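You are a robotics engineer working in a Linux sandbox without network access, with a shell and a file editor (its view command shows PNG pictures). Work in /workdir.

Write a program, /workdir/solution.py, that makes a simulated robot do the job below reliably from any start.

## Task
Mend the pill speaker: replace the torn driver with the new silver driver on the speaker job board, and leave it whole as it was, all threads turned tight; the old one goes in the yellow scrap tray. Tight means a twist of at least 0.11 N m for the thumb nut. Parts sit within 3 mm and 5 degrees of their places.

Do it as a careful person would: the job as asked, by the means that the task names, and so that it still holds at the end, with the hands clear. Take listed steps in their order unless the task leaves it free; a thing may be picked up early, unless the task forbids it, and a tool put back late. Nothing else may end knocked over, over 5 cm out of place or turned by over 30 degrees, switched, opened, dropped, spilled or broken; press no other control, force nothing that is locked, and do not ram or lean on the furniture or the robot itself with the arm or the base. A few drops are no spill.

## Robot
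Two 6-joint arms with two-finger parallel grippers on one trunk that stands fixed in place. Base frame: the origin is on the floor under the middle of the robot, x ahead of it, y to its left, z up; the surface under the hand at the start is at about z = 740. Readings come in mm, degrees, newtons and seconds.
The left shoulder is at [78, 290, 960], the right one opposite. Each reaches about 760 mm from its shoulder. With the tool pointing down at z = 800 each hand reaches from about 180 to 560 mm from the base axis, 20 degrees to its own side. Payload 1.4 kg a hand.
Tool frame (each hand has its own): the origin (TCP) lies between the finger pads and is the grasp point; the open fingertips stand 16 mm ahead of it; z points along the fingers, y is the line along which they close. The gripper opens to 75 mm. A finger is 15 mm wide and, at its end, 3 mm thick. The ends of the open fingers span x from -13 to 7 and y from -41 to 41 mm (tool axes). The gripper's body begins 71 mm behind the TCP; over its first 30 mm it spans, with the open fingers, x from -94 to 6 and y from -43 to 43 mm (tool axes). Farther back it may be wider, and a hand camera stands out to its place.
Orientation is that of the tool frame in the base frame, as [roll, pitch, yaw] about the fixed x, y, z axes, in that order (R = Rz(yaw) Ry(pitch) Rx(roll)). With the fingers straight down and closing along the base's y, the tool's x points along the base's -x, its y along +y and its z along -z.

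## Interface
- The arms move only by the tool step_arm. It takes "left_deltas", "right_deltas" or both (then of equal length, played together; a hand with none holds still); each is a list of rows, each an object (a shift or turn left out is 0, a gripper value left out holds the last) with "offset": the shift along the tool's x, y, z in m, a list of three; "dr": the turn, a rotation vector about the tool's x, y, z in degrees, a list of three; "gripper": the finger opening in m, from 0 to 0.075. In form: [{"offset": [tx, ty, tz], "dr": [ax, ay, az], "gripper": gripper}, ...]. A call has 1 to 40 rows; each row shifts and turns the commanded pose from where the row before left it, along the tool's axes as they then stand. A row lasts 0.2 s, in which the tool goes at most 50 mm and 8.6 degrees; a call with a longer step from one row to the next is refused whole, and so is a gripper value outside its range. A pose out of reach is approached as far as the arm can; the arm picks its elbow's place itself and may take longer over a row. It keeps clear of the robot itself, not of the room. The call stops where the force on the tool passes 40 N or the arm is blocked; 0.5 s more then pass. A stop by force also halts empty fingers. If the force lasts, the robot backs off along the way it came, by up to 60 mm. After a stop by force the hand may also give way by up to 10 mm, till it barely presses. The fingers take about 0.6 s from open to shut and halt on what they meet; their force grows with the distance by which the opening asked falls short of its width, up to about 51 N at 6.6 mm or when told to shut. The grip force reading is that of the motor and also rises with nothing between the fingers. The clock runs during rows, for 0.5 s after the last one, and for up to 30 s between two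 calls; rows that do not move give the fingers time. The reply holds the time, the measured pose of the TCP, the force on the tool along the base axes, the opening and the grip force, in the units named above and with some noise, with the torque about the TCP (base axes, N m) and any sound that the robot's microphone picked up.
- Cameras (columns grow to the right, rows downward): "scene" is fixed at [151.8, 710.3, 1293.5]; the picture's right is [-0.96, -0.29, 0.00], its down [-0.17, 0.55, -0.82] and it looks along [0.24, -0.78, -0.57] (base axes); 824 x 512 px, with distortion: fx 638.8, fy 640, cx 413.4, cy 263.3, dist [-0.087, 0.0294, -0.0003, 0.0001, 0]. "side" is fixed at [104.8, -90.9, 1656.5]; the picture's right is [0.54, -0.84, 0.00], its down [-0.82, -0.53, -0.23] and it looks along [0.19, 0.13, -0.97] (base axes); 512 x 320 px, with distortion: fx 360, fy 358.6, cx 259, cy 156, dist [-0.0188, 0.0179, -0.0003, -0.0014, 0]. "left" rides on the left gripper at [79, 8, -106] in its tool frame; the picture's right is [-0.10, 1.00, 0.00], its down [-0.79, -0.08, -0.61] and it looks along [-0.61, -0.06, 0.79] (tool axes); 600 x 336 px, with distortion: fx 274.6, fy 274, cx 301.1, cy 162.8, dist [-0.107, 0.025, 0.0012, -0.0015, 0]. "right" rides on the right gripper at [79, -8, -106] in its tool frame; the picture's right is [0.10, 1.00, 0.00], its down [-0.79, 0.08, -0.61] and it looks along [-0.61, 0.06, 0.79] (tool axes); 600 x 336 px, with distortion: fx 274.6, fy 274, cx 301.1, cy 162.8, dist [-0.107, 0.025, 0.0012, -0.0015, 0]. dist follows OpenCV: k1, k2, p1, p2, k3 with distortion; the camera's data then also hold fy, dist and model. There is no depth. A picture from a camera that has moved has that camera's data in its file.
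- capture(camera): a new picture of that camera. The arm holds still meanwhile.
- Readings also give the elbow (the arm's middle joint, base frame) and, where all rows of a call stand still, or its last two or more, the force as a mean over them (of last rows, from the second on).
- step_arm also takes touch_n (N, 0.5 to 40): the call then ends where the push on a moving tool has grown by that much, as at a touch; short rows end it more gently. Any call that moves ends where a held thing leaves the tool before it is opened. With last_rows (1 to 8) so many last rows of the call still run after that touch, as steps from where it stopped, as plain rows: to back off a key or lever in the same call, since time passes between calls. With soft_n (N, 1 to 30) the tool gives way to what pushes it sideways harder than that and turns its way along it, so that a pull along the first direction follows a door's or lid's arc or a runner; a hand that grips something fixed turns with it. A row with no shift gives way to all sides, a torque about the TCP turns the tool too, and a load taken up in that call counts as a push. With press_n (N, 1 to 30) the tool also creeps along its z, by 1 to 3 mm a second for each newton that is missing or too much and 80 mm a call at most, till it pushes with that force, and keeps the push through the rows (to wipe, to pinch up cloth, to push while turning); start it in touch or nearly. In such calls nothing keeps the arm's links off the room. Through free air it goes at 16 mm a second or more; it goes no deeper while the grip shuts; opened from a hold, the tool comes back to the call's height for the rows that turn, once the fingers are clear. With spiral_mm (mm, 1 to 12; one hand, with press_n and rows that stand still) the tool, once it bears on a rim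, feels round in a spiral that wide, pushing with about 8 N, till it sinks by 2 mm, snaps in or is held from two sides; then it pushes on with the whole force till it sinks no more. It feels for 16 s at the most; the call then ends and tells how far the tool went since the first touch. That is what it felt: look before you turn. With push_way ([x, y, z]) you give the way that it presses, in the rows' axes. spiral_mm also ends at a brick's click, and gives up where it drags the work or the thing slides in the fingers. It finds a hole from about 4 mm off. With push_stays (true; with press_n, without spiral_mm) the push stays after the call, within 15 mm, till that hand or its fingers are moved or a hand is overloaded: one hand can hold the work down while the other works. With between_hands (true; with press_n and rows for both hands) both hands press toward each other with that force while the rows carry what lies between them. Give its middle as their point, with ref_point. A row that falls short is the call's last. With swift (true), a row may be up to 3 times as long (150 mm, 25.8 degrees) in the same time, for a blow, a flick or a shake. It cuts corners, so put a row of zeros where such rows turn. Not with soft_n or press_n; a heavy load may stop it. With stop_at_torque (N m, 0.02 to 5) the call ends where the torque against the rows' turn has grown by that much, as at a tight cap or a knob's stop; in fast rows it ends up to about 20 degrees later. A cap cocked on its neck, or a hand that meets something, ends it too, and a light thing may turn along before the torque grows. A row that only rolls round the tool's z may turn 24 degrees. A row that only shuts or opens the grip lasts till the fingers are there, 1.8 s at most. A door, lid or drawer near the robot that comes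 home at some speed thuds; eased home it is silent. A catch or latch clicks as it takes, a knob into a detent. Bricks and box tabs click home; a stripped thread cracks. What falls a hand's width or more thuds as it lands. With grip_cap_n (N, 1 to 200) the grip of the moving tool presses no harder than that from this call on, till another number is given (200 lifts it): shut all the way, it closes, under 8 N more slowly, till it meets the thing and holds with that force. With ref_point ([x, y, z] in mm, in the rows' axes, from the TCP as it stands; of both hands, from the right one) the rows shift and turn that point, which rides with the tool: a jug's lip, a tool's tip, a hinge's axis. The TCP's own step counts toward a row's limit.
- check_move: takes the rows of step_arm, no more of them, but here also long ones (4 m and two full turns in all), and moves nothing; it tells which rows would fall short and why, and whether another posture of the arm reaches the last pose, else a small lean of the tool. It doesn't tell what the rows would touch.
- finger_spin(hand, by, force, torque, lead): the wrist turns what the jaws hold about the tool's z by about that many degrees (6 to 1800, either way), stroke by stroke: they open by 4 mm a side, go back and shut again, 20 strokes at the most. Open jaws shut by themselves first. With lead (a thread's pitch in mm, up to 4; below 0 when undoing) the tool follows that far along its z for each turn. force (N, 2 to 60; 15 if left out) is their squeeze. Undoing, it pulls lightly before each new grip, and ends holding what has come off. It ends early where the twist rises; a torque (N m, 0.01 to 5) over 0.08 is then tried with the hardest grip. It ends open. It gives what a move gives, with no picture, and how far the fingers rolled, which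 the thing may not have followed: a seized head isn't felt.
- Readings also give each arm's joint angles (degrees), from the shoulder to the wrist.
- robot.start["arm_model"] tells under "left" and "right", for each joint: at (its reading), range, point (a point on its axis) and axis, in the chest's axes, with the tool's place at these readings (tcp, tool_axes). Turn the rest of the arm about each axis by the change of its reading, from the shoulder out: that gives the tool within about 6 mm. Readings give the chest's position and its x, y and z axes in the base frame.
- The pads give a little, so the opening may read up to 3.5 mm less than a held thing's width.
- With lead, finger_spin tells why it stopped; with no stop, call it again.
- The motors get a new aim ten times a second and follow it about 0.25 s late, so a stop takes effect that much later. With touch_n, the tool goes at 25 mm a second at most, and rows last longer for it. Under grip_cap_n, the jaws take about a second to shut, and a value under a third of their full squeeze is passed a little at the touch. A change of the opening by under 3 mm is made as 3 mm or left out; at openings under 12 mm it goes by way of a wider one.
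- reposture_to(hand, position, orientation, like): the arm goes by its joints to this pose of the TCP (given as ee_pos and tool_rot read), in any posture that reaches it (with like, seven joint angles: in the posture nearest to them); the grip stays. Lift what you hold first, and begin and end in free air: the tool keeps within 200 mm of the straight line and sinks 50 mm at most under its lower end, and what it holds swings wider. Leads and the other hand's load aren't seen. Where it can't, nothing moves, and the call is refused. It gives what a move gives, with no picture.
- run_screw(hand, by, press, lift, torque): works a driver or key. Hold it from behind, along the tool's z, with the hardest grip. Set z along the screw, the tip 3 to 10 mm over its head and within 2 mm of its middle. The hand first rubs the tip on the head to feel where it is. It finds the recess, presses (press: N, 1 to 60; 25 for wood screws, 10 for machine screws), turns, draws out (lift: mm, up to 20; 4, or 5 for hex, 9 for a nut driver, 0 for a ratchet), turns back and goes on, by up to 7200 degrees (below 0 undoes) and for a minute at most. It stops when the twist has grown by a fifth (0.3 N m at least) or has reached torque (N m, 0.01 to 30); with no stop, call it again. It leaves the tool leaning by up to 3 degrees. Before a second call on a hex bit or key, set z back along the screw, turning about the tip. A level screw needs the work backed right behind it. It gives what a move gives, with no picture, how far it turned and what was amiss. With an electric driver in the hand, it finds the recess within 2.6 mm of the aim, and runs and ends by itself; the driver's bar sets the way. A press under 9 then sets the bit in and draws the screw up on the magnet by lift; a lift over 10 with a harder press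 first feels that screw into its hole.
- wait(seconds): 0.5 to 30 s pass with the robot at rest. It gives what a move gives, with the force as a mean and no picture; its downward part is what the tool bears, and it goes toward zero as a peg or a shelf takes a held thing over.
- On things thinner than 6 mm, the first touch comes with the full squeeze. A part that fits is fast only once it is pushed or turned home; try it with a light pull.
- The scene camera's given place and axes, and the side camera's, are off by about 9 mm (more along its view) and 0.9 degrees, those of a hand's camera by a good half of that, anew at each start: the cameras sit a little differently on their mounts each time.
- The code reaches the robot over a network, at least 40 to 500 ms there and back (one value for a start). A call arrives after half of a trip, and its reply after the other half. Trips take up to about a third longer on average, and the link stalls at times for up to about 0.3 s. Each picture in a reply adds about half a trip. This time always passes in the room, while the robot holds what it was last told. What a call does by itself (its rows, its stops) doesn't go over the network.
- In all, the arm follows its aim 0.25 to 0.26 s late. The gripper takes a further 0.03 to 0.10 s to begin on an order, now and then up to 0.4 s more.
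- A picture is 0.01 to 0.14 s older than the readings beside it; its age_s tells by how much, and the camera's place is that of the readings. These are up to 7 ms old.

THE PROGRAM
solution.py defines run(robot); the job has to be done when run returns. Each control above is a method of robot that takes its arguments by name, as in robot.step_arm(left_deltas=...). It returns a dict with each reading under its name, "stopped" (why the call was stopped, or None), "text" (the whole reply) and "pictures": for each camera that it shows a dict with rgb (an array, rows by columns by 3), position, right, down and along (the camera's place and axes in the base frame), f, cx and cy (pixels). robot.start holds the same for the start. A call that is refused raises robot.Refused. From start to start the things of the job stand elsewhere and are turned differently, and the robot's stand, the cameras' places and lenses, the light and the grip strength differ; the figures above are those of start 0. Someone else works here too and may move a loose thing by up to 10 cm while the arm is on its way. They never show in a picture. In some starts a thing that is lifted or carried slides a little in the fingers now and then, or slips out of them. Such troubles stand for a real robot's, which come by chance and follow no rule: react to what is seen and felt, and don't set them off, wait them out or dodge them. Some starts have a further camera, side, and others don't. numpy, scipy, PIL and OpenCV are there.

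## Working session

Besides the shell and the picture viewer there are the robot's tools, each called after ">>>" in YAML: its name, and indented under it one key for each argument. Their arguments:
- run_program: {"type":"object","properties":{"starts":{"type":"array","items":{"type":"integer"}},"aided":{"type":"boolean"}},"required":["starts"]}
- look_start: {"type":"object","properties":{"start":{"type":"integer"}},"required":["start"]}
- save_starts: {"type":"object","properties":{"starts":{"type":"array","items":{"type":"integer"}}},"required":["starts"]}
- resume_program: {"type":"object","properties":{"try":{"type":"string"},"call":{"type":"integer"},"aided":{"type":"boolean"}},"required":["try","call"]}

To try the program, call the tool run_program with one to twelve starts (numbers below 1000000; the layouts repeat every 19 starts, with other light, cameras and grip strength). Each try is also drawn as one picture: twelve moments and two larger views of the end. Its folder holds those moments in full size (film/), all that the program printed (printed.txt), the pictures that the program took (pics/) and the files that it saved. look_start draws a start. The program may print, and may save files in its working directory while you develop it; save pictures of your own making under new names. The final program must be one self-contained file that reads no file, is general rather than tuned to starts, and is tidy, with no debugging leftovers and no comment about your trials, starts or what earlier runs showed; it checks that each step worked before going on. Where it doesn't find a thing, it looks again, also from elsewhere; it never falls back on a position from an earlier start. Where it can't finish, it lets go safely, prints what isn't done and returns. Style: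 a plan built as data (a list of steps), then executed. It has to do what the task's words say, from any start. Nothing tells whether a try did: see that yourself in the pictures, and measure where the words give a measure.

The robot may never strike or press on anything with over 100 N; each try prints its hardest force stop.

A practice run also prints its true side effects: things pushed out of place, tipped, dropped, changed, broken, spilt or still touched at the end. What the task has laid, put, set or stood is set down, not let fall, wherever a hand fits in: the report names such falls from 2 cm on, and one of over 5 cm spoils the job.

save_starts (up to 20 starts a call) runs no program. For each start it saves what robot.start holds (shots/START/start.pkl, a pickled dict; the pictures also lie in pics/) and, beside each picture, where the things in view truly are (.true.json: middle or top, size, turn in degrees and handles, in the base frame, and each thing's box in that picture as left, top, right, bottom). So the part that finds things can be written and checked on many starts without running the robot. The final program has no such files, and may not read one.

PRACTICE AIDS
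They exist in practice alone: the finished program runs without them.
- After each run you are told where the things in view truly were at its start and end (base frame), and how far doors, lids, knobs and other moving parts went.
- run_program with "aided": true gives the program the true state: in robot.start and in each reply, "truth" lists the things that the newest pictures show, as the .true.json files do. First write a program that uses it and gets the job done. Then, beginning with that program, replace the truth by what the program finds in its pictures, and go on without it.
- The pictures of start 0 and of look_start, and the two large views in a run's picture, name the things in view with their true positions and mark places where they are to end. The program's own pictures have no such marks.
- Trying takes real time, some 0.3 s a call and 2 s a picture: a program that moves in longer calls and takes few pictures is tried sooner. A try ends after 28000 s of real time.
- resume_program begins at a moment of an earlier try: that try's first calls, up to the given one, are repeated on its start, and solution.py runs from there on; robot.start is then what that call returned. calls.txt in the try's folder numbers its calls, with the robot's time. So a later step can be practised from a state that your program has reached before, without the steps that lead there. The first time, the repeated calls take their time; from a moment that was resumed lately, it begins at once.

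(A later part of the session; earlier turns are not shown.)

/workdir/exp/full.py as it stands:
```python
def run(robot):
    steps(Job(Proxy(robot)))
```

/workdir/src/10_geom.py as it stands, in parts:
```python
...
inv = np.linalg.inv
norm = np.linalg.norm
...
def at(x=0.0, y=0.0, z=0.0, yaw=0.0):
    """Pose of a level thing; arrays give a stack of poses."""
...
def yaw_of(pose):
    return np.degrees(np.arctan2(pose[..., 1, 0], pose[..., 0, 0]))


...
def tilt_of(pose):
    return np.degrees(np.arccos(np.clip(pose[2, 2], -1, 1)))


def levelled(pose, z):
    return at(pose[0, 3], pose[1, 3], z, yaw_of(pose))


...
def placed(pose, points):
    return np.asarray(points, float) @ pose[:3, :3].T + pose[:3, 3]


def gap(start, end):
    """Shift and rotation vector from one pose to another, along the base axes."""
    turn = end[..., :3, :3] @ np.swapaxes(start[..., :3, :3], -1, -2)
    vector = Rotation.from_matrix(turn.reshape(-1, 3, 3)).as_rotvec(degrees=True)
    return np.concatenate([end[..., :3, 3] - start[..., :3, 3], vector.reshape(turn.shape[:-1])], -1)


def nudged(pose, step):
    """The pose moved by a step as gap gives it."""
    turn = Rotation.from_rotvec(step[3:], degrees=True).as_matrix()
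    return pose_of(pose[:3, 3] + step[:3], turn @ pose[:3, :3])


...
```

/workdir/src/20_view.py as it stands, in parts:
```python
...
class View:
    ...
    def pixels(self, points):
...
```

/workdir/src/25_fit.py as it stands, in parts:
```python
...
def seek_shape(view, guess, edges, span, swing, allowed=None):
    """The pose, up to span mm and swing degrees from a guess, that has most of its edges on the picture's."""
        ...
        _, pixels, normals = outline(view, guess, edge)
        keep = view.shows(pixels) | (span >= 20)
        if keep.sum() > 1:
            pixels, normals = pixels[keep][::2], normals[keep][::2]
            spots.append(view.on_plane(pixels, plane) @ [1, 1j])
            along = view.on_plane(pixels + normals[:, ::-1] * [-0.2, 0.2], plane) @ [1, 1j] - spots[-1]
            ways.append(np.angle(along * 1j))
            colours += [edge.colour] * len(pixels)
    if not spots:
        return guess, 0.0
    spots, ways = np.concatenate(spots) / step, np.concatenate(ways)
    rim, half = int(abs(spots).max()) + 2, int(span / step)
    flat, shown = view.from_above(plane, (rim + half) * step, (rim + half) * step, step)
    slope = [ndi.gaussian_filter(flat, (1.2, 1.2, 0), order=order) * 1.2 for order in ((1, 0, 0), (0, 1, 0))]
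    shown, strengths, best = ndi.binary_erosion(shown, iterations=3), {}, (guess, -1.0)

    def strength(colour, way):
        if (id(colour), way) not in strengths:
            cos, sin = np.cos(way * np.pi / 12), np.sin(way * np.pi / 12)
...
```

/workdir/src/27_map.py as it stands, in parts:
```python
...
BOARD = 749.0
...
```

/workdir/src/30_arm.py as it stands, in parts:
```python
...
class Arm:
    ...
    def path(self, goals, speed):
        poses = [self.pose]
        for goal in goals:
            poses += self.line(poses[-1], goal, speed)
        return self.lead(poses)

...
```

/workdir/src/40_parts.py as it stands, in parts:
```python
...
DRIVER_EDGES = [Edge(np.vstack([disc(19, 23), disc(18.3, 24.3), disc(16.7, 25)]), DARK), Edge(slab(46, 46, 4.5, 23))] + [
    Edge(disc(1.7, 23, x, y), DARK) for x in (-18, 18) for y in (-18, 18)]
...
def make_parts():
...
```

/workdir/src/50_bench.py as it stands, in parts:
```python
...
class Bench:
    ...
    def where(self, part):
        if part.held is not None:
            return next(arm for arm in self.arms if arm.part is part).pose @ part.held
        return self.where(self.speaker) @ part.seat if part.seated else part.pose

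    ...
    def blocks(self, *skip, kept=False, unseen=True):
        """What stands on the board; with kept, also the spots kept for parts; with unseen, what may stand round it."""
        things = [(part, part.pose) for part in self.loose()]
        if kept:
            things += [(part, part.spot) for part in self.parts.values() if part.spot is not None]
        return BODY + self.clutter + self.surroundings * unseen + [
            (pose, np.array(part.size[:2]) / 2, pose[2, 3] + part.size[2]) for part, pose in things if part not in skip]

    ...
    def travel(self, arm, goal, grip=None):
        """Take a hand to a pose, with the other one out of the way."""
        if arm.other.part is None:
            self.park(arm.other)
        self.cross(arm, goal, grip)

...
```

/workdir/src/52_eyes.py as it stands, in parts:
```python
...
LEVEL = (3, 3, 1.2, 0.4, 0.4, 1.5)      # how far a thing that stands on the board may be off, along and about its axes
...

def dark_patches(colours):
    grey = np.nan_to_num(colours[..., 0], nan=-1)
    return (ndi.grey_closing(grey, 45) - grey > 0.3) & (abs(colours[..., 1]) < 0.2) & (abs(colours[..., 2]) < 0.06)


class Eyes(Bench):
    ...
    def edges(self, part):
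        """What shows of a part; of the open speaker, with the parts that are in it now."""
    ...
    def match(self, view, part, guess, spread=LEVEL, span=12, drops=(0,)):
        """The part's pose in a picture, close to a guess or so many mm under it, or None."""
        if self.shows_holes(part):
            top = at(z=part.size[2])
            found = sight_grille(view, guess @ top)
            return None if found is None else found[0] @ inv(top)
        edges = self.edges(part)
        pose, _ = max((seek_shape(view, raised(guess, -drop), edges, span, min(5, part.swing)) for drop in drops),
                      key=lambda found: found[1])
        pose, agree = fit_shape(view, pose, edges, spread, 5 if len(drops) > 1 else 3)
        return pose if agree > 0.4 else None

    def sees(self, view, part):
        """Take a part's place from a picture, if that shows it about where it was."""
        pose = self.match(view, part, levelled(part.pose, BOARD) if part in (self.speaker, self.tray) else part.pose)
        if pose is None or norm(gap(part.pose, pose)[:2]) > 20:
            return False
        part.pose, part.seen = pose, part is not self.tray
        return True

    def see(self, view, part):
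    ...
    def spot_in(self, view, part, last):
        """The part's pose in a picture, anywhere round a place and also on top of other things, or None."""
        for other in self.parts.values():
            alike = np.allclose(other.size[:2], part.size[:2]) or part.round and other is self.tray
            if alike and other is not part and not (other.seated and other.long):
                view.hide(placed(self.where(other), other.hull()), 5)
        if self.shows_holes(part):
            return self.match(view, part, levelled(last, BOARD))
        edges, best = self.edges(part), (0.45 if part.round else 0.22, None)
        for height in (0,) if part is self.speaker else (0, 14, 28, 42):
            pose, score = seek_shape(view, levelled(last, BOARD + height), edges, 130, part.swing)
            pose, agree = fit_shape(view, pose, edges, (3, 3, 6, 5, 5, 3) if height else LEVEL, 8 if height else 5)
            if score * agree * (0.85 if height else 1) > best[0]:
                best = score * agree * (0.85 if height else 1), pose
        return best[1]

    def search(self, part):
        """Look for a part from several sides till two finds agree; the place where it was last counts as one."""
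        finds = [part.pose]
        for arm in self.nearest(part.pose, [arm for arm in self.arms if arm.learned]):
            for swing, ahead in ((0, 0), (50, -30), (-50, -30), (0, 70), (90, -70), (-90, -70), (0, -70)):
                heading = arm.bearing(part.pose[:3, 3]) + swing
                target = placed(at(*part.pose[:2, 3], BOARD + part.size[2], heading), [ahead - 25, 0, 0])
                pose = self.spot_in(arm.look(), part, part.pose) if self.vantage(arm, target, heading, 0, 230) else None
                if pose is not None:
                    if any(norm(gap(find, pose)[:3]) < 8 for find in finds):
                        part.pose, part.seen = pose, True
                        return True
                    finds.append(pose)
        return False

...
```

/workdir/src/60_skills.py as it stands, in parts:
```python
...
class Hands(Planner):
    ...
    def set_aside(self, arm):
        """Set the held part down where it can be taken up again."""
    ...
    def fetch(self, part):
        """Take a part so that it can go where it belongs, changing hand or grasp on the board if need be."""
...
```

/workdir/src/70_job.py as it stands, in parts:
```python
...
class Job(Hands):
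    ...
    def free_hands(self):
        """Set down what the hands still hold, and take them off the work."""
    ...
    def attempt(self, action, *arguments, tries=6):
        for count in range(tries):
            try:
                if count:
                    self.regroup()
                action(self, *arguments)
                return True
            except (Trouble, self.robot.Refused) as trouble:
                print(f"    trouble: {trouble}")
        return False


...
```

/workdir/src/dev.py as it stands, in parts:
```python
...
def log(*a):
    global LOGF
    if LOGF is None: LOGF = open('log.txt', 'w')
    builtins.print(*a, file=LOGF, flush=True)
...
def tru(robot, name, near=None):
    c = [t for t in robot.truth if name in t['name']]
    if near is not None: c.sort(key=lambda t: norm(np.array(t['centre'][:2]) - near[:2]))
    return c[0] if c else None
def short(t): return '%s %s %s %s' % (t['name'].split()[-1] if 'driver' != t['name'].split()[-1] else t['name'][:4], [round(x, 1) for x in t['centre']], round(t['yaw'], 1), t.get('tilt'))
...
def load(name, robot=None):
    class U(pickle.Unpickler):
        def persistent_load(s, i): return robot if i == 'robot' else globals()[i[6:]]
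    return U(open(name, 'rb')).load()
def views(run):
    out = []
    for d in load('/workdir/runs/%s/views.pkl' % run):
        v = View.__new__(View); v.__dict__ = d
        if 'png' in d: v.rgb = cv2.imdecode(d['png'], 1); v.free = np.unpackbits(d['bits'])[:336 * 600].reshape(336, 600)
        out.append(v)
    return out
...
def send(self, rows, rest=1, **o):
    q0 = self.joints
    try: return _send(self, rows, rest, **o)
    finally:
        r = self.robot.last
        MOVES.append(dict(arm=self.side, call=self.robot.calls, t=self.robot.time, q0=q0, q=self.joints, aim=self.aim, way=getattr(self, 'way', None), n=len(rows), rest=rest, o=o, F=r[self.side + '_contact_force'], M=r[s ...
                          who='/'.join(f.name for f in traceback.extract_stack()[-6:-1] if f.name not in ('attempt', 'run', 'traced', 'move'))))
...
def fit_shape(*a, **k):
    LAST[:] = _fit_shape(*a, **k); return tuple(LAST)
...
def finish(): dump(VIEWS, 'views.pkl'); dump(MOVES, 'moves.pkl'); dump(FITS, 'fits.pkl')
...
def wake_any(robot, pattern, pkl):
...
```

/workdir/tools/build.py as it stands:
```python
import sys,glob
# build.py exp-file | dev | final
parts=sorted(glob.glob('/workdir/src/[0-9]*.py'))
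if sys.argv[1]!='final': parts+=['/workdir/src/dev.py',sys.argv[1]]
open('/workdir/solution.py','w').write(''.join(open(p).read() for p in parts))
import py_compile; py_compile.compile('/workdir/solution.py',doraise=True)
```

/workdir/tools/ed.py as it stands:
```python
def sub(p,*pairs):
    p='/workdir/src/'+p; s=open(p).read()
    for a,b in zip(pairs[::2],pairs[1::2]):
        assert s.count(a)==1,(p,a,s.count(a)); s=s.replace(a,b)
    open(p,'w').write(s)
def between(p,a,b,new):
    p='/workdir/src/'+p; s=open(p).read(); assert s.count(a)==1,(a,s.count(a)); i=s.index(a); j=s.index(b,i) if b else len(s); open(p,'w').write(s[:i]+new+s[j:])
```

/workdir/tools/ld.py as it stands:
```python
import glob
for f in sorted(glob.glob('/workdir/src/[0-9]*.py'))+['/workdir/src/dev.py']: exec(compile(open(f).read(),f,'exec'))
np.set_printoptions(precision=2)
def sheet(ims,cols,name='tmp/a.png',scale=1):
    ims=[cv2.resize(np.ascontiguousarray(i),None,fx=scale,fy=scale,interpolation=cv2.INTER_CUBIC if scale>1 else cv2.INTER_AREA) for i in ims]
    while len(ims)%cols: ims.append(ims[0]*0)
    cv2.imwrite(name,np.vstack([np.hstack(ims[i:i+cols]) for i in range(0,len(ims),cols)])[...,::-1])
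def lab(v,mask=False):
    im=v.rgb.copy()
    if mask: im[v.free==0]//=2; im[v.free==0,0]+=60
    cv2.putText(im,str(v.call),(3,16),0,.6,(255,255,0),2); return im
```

>>> resume_program:
  try: "055_start14"
  call: 328
  aided: true

```text
start 14: the program ran to its end; ended at 1006 s after 149 calls; force stops 0; side effects: none; picture: runs/065_start14/film.png
truly, at the start (base frame, mm): pill speaker housing middle [473.0, 199.0, 776.0], turned -93.0 degrees; silver driver middle [344.0, 269.0, 762.0], turned 108.0 degrees; pill speaker grille middle [473.0, 199.0, 790.0], turned -93.0 degrees; yellow scrap tray top [364.0, -78.0, 753.0], turned -40.0 degrees; parts rest middle [250.0, 56.0, 756.0], turned -90.0 degrees; scrap tray middle [364.0, -78.0, 759.0], turned 140.0 degrees; speaker job board middle [345.0, 57.0, 744.0], turned -90.0 degrees; solder reel middle [231.0, -340.0, 754.0], turned -85.0 degrees; speaker leaflet middle [649.0, -20.0, 873.0], turned -85.0 degrees
truly, at the end (base frame, mm): pill speaker housing middle [430.0, 251.0, 776.0], turned -87.0 degrees; silver driver middle [427.0, 298.0, 775.0], turned -86.0 degrees; silver driver middle [433.0, 203.0, 775.0], turned -87.0 degrees; driver gasket middle [430.0, 250.0, 787.0], turned -87.0 degrees; clamp plate middle [430.0, 251.0, 796.0], turned -86.0 degrees; thumb nut middle [326.0, 341.0, 754.0], turned 47.0 degrees; thumb nut middle [472.0, 68.0, 754.0], turned -4.0 degrees; pill speaker grille middle [385.0, 55.0, 768.0], turned -59.0 degrees; torn driver middle [361.0, -80.0, 766.0], turned 50.0 degrees; yellow scrap tray top [364.0, -78.0, 753.0], turned -40.0 degrees; solder reel middle [231.0, -340.0, 754.0], turned -85.0 degrees; speaker job board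 middle [345.0, 57.0, 744.0], turned -90.0 degrees; solder reel middle [231.0, -426.0, 754.0], turned -94.0 degrees; blue cloth middle [647.0, 384.0, 762.0], its own corners [[666.0, 322.0, 741.0], [586.0, 291.0, 758.0], [618.0, 447.0, 741.0], [788.0, 339.0, 760.0]], 19% lying open; parts rest middle [250.0, 56.0, 756.0], turned -90.0 degrees; flux tin middle [231.0, -510.0, 755.0], turned -90.0 degrees
woke 055_start14 328 1.0
    trouble: the gasket isn't between the fingers
DONE call 477 t 1005.9
```

```bash
cd /workdir && awk '/survey/,0' runs/065*/log.txt | cut -c1-190 | head -70
```

```text
  survey c360 t763
  reallot c382 t795
    -> 20 cpu 0.0
  fit c382 t795 gasket
  pick c382 t795 gasket left ease 11
      c385 l gasket  [210.5 218.3 749.1] 91.1 d [-1.6 -0.3  0.4  0.  -0.   0.3] ag 0.87
      c387 l gasket  [210.8 218.6 749.3] 91.0 d [ 0.3  0.3  0.2 -0.2 -0.  -0. ] ag 0.83
      c390 l gasket (held)  [210.2 215.9 749.5] 91.9 d [-0.6 -0.6  0.2  0.6 -0.   0.8] ag 0.80
  put c391 t812 left [260.4 245.6 749. ] 92
      c393 l gasket (held)  [259.9 245.4 770.6] 91.5 d [-0.1  0.   0.2 -0.1  0.7 -0. ] ag 0.76
      c399 l gasket  [261.1 245.7 748.7] 91.7 d [-0.3  0.3 -0.3 -0.2 -0.  -0.2] ag 0.86
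    T: housing [430.0, 251.0, 776.0] -87.0 0; silv [428.0, 298.0, 775.0] -86.0 0; silv [433.0, 203.0, 775.0] -87.0 0; gasket [263.0, 251.0, 751.0] -89.0 0; plate [279.0, -124.0, 755.0] -45.0
  pick c399 t824 gasket left ease 11
      c401 l gasket  [262.2 244.6 748.8] 92.0 d [ 1.1 -1.1  0.1  0.2  0.   0.3] ag 0.91
      c404 l gasket  [262.  244.2 749.4] 91.9 d [-0.2 -0.4  0.6  0.3  0.  -0.1] ag 0.88
      c407 l gasket (held)  [258.7 243.8 749.2] 91.1 d [ 0.  -0.5  0.3  0.3  0.1 -0.9] ag 0.84
  insert c408 t840 left [ 0.   0.  35.7] 0
      c410 l gasket (held)  [370.8 229.6 823. ] 94.0 d [ 0.1  0.   0.3  0.   0.7 -0.3] ag 0.82
      c410 l speaker  [429.3 248.5 748.1] 94.6 d [-0.4 -0.5 -0.9  0.1  0.1  0.2] ag 0.77
      c416 l gasket (held)  [429.7 248.4 808.2] 94.9 d [-0.2  0.8  0.5 -0.1  0.1  0.2] ag 0.85
      c418 wiggle 0.0 dz 1.6 h 11.6
      c419 wiggle 1.2 dz -4.6 h 6.9
      c420 wiggle 0.0 dz -1.8 h 5.1
      c421 wiggle 0.0 dz -0.6 h 4.5
      c422 wiggle 1.2 dz -3.9 h 0.6
      c423 wiggle 0.0 dz 0.5 h 1.1
      c424 wiggle 0.8 dz -0.9 h 0.2
      c425 wiggle 1.4 dz 0.9 h 1.0
      c426 wiggle 2.0 dz -0.2 h 0.8
      c427 wiggle 1.2 dz -0.7 h 0.1
      c432 l gasket  [429.9 246.5 786.2] 94.6 d [ 0.5 -1.9  2.4 -0.   1.3 -0. ] ag 0.83
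    T: housing [430.0, 251.0, 776.0] -87.0 0; silv [427.0, 299.0, 775.0] -86.0 0; silv [433.0, 203.0, 775.0] -87.0 0; gasket [430.0, 250.0, 787.0] -86.0 0; plate [279.0, -124.0, 755.0] -45.0
==== s13 call 432 t 906 cpu 15
# put the clamp plate back
  reallot c432 t906
    -> 20 cpu 0.0
  fit c432 t906 plate
  pick c432 t906 plate left ease 10
      c434 l plate  [ 282.8 -131.2  749.1] 136.0 d [ 5.4 -2.6  1.8 -0.4  0.3 -0.1] ag 0.67
      c437 l plate  [ 283.3 -131.2  750.4] 136.0 d [ 0.5  0.   1.3 -0.3  0.3 -0. ] ag 0.81
      c440 l plate (held)  [ 283.2 -131.   750.4] 136.0 d [ 0.4  0.3  1.3 -0.4  0.4  0. ] ag 0.82
  put c441 t922 left [ 286.3 -128.8  749. ] 137
      c443 l plate (held)  [ 287.2 -128.4  767.7] 136.8 d [ 0.1 -0.1  0.1 -0.2  0.3 -0.1] ag 0.85
      c449 l plate  [ 288.1 -127.9  750.6] 137.0 d [ 0.9 -0.7  1.6 -0.4  0.3  0.1] ag 0.74
    T: housing [430.0, 251.0, 776.0] -87.0 0; silv [427.0, 299.0, 775.0] -86.0 0; silv [433.0, 203.0, 775.0] -87.0 0; gasket [430.0, 250.0, 787.0] -86.0 0; plate [283.0, -120.0, 755.0] -44.0
  pick c449 t934 plate left ease 12
      c451 l plate  [ 288.8 -126.4  750.8] 137.2 d [ 0.7  1.6  0.2  0.1 -0.   0.2] ag 0.74
      c454 l plate  [ 288.4 -126.7  750.7] 137.2 d [-0.4 -0.3 -0.1  0.1 -0.  -0. ] ag 0.75
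      c457 l plate (held)  [ 288.6 -126.2  750.4] 137.2 d [ 0.1 -0.  -0.5  0.3 -0.2 -0.1] ag 0.86
  insert c458 t952 left [ 0.   0.  40.7] 0
      c460 l plate (held)  [467.9 252.8 829. ] 95.0 d [ 0.1 -0.  -0.   0.1 -0.4 -0. ] ag 0.83
      c460 l speaker  [431.1 247.9 748.4] 94.8 d [ 1.7 -0.5 -0.6  0.1  0.   0.2] ag 0.76
      c466 l plate (held)  [430.3 247.7 806.5] 94.8 d [-0.   0.   0.1 -0.  -0.  -0. ] ag 0.77
      c468 wiggle 0.0 dz 0.5 h 0.5
      c469 wiggle 0.8 dz -0.8 h -0.3
      c470 wiggle 1.4 dz 0.1 h -0.2
      c471 wiggle 2.0 dz -0.1 h -0.3
      c472 wiggle 1.2 dz 0.0 h -0.2
      c477 l plate  [430.2 248.6 790.1] 94.9 d [-0.9  0.7  1.   0.3 -1.1  0.1] ag 0.68
    T: housing [430.0, 251.0, 776.0] -87.0 0; silv [427.0, 298.0, 775.0] -86.0 0; silv [433.0, 203.0, 775.0] -87.0 0; gasket [430.0, 250.0, 787.0] -87.0 0; plate [430.0, 251.0, 796.0] -86.0 
==== end call 477 t 1006 cpu 21
```

```bash
cd /workdir && cat > tools/t33.py <<'EOF'
exec(open('tools/ld.py').read())
import time
b=load('runs/042_start3/s10.pkl',None)
part=b.parts['torn driver']; part.seated=False; edges=DRIVER_EDGES
last=at(343,54,749,-91); truth=np.array([386,27,766.])
def tipped(pose,tilt,way):
    top=pose@at(z=23)
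    return nudged(top,np.r_[0,0,0,tilt*np.cos(np.radians(way)),tilt*np.sin(np.radians(way)),0])@at(z=-23)
for v in views('042_start3'):
    if not(333<=v.call<=350 or 402<=v.call<=421): continue
    t0=time.time()
    out=[]
    for h in (0,14,28,42):
        pose,score=seek_shape(v,levelled(last,BOARD+h),edges,130,45)
        p2,ag=fit_shape(v,pose,edges,(3,3,6,5,5,3),8)
        out.append((score,ag,pose,p2))
    err=[norm(v.pixels(placed(o[2],[0,0,23]))-v.pixels(truth+[-3,3,9])) for o in out]
    best=[]
    for o in sorted(out,key=lambda o:-o[0])[:2]:
        for tilt,way in product((18,36),range(0,360,45)):
            pose,score=seek_shape(v,tipped(o[2],tilt,way),edges,20,45)
            best.append((score,pose))
    best.sort(key=lambda x:-x[0]); res=[]
    for score,pose in best[:4]:
        pose,ag=fit_shape(v,pose,edges,(3,3,10,10,10,4),5)
        score=seek_shape(v,pose,edges,2,0)[1]
        res.append((score*ag,pose))
    s,pose=max(res,key=lambda x:x[0])
    print(v.call,v.arm[0],'level',' '.join('%.2f/%.2f/%.0f'%(o[0],o[1],e) for o,e in zip(out,err)),'| %.2f'%s,placed(pose,[0,0,12.5])-truth,pose[:3,2],'%.0f %.1fs'%(tilt_of(pose),time.time()-t0))
EOF
python tools/t33.py | head -30
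```

```text
(no output)
```

```bash
cd /workdir && python tools/t33.py 2>&1 | head -30; python - <<'EOF'
import os; os.chdir('/workdir')
exec(open('tools/ld.py').read())
print([v.call for v in views('042_start3')][-50:])
EOF
```

```text
[333, 335, 337, 339, 341, 343, 345, 348, 350, 352, 355, 357, 359, 361, 363, 365, 368, 370, 372, 374, 376, 378, 389, 392, 395, 397, 399, 401, 403, 405, 407, 409, 411, 413, 415, 418, 420, 422, 425, 427, 429, 431, 433, 435, 438, 440, 442, 444, 446, 448]
```

```bash
cd /workdir && wc tools/t33.py; python -u tools/t33.py; echo "rc $?"; free -m | head -2; df -h /workdir | tail -1
```

```text
  29   70 1432 tools/t33.py
333 l level 0.64/0.82/3 0.65/0.77/3 0.54/0.62/6 0.45/0.26/122 | 0.72 [-2.43  2.78  0.49] [-0.28  0.27  0.92] 23 1.3s
335 l level 0.56/0.87/4 0.51/0.46/4 0.46/0.51/3 0.40/0.45/7 | 0.78 [-2.43  1.31  0.7 ] [-0.3   0.29  0.91] 25 1.3s
337 l level 0.52/0.86/4 0.55/0.83/2 0.49/0.54/3 0.39/0.36/8 | 0.78 [-0.77  2.96  1.68] [-0.31  0.31  0.9 ] 26 1.3s
339 l level 0.31/0.33/95 0.34/0.19/136 0.34/0.24/130 0.36/0.20/131 | 0.08 [69.93 16.11 36.82] [-0.3  -0.42  0.86] 31 1.4s
341 l level 0.34/0.75/83 0.35/0.98/84 0.35/0.38/65 0.35/0.40/49 | 0.10 [28.89 23.11 46.65] [-0.43 -0.45  0.78] 39 1.3s
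343 l level 0.57/0.95/147 0.66/0.94/148 0.54/0.93/148 0.41/0.67/153 | 0.84 [ 68.35 119.9    9.37] [0.05 0.   1.  ] 3 1.4s
345 l level 0.60/0.80/155 0.67/0.83/155 0.54/0.53/4 0.45/0.36/5 | 0.65 [ 65.45 118.59   9.05] [-0.   -0.01  1.  ] 0 1.4s
348 r level 0.51/0.56/114 0.59/0.93/114 0.45/0.66/114 0.41/0.26/7 | 0.18 [ 76.63 138.14  -7.25] [0.25 0.06 0.97] 15 1.3s
rc 137
               total        used        free      shared  buff/cache   available
Mem:            3984         228        3859          13          41        3756
/dev/vda        252G  6.1G   76G   8% /bash: 16059 Killed                     python -u tools/t33.py
```

```bash
cd /workdir && cat > tmp/e.py <<'EOF'
exec(open('tools/ed.py').read())
between('52_eyes.py', '''        edges, best = self.edges(part), (0.45 if part.round else 0.22, None)''', '''    def search(self, part):''',
'''        edges = self.edges(part)
        level = [seek_shape(view, levelled(last, BOARD + height), edges, 130, part.swing)
                 for height in ((0,) if part is self.speaker else (0, 14, 28, 42))]
        tipped = [seek_shape(view, guess, edges, 20, part.swing) for pose, _ in best_of(level, 2)
                  for guess in leanings(view, pose)] if "driver" in part.name else []
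        finds = [(None, 0.45 if part.round else 0.22)]
        for guesses, spread, reach, odds in ((level[:1], LEVEL, 5, 1), (level[1:], (3, 3, 6, 5, 5, 3), 8, 0.85),
                                             (best_of(tipped, 4), (3, 3, 10, 10, 10, 4), 5, 0.75)):
            for guess, score in guesses:
                pose, agree = fit_shape(view, guess, edges, spread, reach)
                finds.append((pose, odds * score * agree))
        return best_of(finds, 1)[0][0]

''')
sub('52_eyes.py',
'''def dark_patches(colours):''',
'''def leanings(view, pose):
    """A driver's pose, tipped every way about its flange, as far as the camera would still see its face."""
    top = pose @ at(z=23)
    sight = view.pose[:3, 3] - top[:3, 3]
    tops = [nudged(top, tilt * np.array([0, 0, 0, np.cos(way), np.sin(way), 0]))
            for tilt in (18, 36, 54) for way in np.linspace(0, 2 * np.pi, 4 + tilt // 4, endpoint=False)]
    return [top @ at(z=-23) for top in tops if top[:3, 2] @ sight > 0.55 * norm(sight)]


def best_of(finds, count):
    return sorted(finds, key=lambda find: -find[1])[:count]


def dark_patches(colours):''',
'''                    if any(norm(gap(find, pose)[:3]) < 8 for find in finds):''',
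'''                    if any(norm(gap(find, pose)[:3]) < 8 and tilt_of(inv(find) @ pose) < 10 for find in finds):''')
EOF
python tmp/e.py; cat > tools/t34.py <<'EOF'
exec(open('tools/ld.py').read())
import time
b=load('runs/042_start3/s10.pkl',None)
for k,q in make_parts().items(): b.parts[k].edges=q.edges
part=b.parts['torn driver']; part.seated=False
last=at(343,54,749,-91); truth=np.array([386,27,766.])
for v in views('042_start3'):
    if 333<=v.call<=350 or 402<=v.call<=421:
        t0=time.time(); pose=b.spot_in(v,part,last)
        print(v.call,v.arm[0],*([] if pose is None else [placed(pose,[0,0,12.5])-truth,pose[:3,2],'%.0f'%tilt_of(pose)]),'%.1fs'%(time.time()-t0),flush=True)
    if v.call in (352,422):
        p=b.parts['new driver']; pose=b.spot_in(v,p,p.pose); print('new',pose[:3,3],tilt_of(pose))
EOF
python tools/t34.py 2>&1 | head -30; grep -n "def on_plane" -A12 src/20_view.py; grep -n "def from_above" -A14 src/20_view.py
```

```text
333 l [-2.43  2.78  0.49] [-0.28  0.27  0.92] 23 1.9s
335 l [-2.43  1.31  0.7 ] [-0.3   0.29  0.91] 25 1.7s
337 l [-1.    2.71  0.83] [-0.3   0.3   0.91] 25 1.6s
339 l 1.7s
341 l 1.3s
343 l 1.5s
345 l [-4.81  3.89  3.32] [-0.25  0.25  0.93] 21 1.7s
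348 r [-2.21  0.94  3.23] [-0.3  0.3  0.9] 25 1.7s
350 r 1.5s
Traceback (most recent call last):
  File "/workdir/tools/t34.py", line 12, in <module>
    p=b.parts['new driver']; pose=b.spot_in(v,p,p.pose); print('new',pose[:3,3],tilt_of(pose))
                                  ~~~~~~~~~^^^^^^^^^^^^
  File "/workdir/src/52_eyes.py", line 261, in spot_in
    view.hide(placed(self.where(other), other.hull()), 5)
              ~~~~~~^^^^^^^^^^^^^^^^^^^^^^^^^^^^^^^^^
  File "/workdir/src/10_geom.py", line 69, in placed
    return np.asarray(points, float) @ pose[:3, :3].T + pose[:3, 3]
                                       ~~~~^^^^^^^^
TypeError: 'NoneType' object is not subscriptable
26:    def on_plane(self, pixels, plane):
27-        """Where the rays through the pixels meet the xy plane of a pose: x and y in that pose's frame."""
28-        flat = cv2.undistortPointsIter(np.asarray(pixels, float).reshape(-1, 1, 2), self.lens, self.dist,
29-                                       None, None, (3, 30, 1e-8))[:, 0]
30-        camera = inv(plane) @ self.pose
31-        rays = np.c_[flat, np.ones(len(flat))] @ camera[:3, :3].T
32-        return camera[:2, 3] - rays[:, :2] * (camera[2, 3] / np.minimum(rays[:, 2:], -1e-3))
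33-
34-    def sample(self, image, pixels):
35-        """Values of an image of this view at pixels given as rows x columns x 2."""
36-        return cv2.remap(image, pixels.astype(np.float32), None, cv2.INTER_LINEAR)
37-
38-    def shows(self, pixels):
50:    def from_above(self, plane, half_x, half_y, step):
51-        """The picture laid onto a plane (first index along its x), and which cells it shows."""
52-        x, y = np.meshgrid(np.arange(-half_x, half_x + 1e-6, step), np.arange(-half_y, half_y + 1e-6, step),
53-                           indexing="ij")
54-        pixels = self.pixels(placed(plane, np.stack([x, y, 0 * x], -1)))
55-        return self.sample(self.log, pixels), self.shows(pixels)
56-
57-
58-def rises(view, colour, pixels, normals, reach):
59-    """Along each normal: the offset and the height of the steepest rise of a colour (None: of any change)."""
60-    offsets = np.arange(-reach - 2, reach + 2.01, 0.5)
61-    profile = view.sample(view.log, pixels[:, None] + normals[:, None] * offsets[:, None])
62-    slope = ndi.gaussian_filter1d(profile, 1.4, axis=1, order=1)[:, 3:-3]
63-    slope = norm(slope, axis=2) / 3 ** 0.5 if colour is None else slope @ colour
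64-    rows, best = np.arange(len(slope)), slope[:, 1:-1].argmax(1) + 1
```

```bash
cd /workdir && cat > tmp/e.py <<'EOF'
exec(open('tools/ed.py').read())
sub('25_fit.py', '''    if not spots:
        return guess, 0.0
''', '''    if not spots or abs(np.concatenate(spots)).max() > 200:
        return guess, 0.0
''')
sub('70_job.py', '''except (Trouble, self.robot.Refused) as trouble:''', '''except (Trouble, self.robot.Refused, ValueError, cv2.error) as trouble:''')
EOF
python tmp/e.py; cat > exp/e33.py <<'EOF'
SEED = 1
def run(robot):
    b = wake_any(robot, '055*', 's10'); robot = b.robot
    rng = np.random.default_rng(SEED); part = b.parts['torn driver']
    def truth(what):
        robot.capture(camera='scene'); t = tru(robot, 'torn'); log('TRUTH', what, t and short(t))
    try:
        for k in range(8):
            way = b.fetch(part); arm = way.arm
            host = b.parts[rng.choice(['grille', 'grille', 'plate', 'gasket', 'speaker', 'tray'])]
            for _ in range(200):
                spot = host.pose @ at(rng.uniform(-1, 1) * host.size[0] / 2.3, rng.choice([-1, 1]) * (host.size[1] / 2 + rng.uniform(-15, 20)))
                goal = at(*spot[:2, 3], max(BOARD + 18, host.pose[2, 3] + host.size[2]) + 12, yaw_of(b.where(part))) @ inv(part.held)
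                if b.reach(arm, goal[None], b.blocks())[0] > 5: break
            else:
                log('DROP none for', host.name); b.set_aside(arm); continue
            a = rng.uniform(0, 6.28); d = at(25 * np.cos(a), 25 * np.sin(a))
            b.travel(arm, inv(d) @ goal)
            rows = arm.rows(arm.path([d @ goal], 24)); rows[1]['gripper'] = 0.06
            log('DROP over', host.name, placed(inv(host.pose), spot[:3, 3])[:2])
            try: arm.send(rows)
            except Trouble: pass
            b.free_hands(); truth('dropped')
            log('SEARCH', b.search(part), placed(part.pose, [0, 0, 12.5]), '%.0f' % tilt_of(part.pose))
    except Trouble as e:
        truth('end'); print(e)
    finish()
EOF
python tools/build.py exp/e33.py; grep "==== s10" runs/055_start{1,15,17}/log.txt
```

```text
runs/055_start1/log.txt:==== s10 call 295 t 661 cpu 65
runs/055_start15/log.txt:==== s10 call 298 t 696 cpu 40
runs/055_start17/log.txt:==== s10 call 406 t 935 cpu 89
```

>>> resume_program:
  try: "055_start1"
  call: 295
  aided: true

```text
start 1: the program ran to its end; ended at 970 s after 169 calls; force stops 0; side effects: none; picture: runs/066_start1/film.png
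truly, at the start (base frame, mm): pill speaker housing middle [526.0, 89.0, 776.0], turned -63.0 degrees; silver driver middle [494.0, 327.0, 762.0], turned -148.0 degrees; pill speaker grille middle [526.0, 89.0, 790.0], turned -63.0 degrees; yellow scrap tray top [521.0, -138.0, 753.0], turned 90.0 degrees; parts rest middle [368.0, 98.0, 756.0], turned -90.0 degrees; solder reel middle [331.0, -290.0, 754.0], turned -85.0 degrees; speaker job board middle [463.0, 98.0, 744.0], turned -90.0 degrees; scrap tray middle [521.0, -138.0, 759.0], turned -90.0 degrees; solder reel middle [331.0, -376.0, 754.0], turned -94.0 degrees; flux tin middle [331.0, -460.0, 755.0], turned -90.0 degrees; wooden caddy middle [571.0, -380.0, 762.0], turned -90.0 degrees
truly, at the end (base frame, mm): pill speaker housing middle [500.0, 179.0, 776.0], turned -105.0 degrees; silver driver middle [494.0, 327.0, 762.0], turned -148.0 degrees; silver driver middle [489.0, 132.0, 775.0], turned -105.0 degrees; driver gasket middle [414.0, 261.0, 751.0], turned -90.0 degrees; clamp plate middle [341.0, 259.0, 755.0], turned -90.0 degrees; thumb nut middle [571.0, 346.0, 754.0], turned -52.0 degrees; thumb nut middle [513.0, 388.0, 754.0], turned -79.0 degrees; pill speaker grille middle [459.0, -14.0, 768.0], turned -177.0 degrees; torn driver middle [277.0, 73.0, 757.0], turned -26.0 degrees; yellow scrap tray top [521.0, -138.0, 753.0], turned 90.0 degrees; parts rest middle [368.0, 98.0, 756.0], turned -90.0 degrees; speaker job board middle [463.0, 98.0, 744.0], turned -90.0 degrees; scrap tray middle [521.0, -138.0, 759.0], turned -90.0 degrees; solder reel middle [331.0, -290.0, 754.0], turned -85.0 degrees; speaker leaflet middle [770.0, 54.0, 873.0], turned -91.0 degrees; solder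 reel middle [331.0, -376.0, 754.0], turned -94.0 degrees
woke 055_start1 295 1.0
the torn driver isn't where it was
```

```bash
cd /workdir && grep -E "^(DROP|TRUTH|SEARCH)|TROUBLE|  pick|  put" runs/066*/log.txt | cut -c1-150 | head -70
```

```text
  pick c295 t662 torn driver left ease 20
  put c302 t676 left [ 370.2 -112.2  749. ] 29
  pick c310 t692 torn driver right ease 20
DROP none for plate
  put c320 t713 right [ 370.2 -112.2  749. ] 29
  pick c328 t724 torn driver right ease 20
DROP none for speaker
  put c339 t742 right [ 370.2 -112.2  749. ] 29
  pick c347 t754 torn driver right ease 20
DROP none for plate
  put c356 t768 right [ 370.2 -112.2  749. ] 29
  pick c364 t779 torn driver right ease 20
DROP none for gasket
  put c373 t793 right [ 370.2 -112.2  749. ] 29
  pick c381 t804 torn driver right ease 20
DROP none for plate
  put c390 t818 right [ 370.2 -112.2  749. ] 29
  pick c398 t828 torn driver right ease 20
DROP none for gasket
  put c407 t842 right [ 370.2 -112.2  749. ] 29
  pick c415 t853 torn driver right ease 20
DROP over grille [-74.4  45.5]
TRUTH dropped torn [277.0, 73.0, 757.0] -26.0 64
SEARCH False [399.1  13.4 808. ] 0
  pick c461 t964 torn driver right ease 20
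   TROUBLE the torn driver isn't where it was  @ _run_module_as_main:203/_run_code:88/<module>:75/fetch:1612/pick:1527/see:1235
TRUTH end torn [277.0, 73.0, 757.0] -26.0 64
```

```bash
cd /workdir
python tools/build.py exp/full.py
```

```text
(no output)
```

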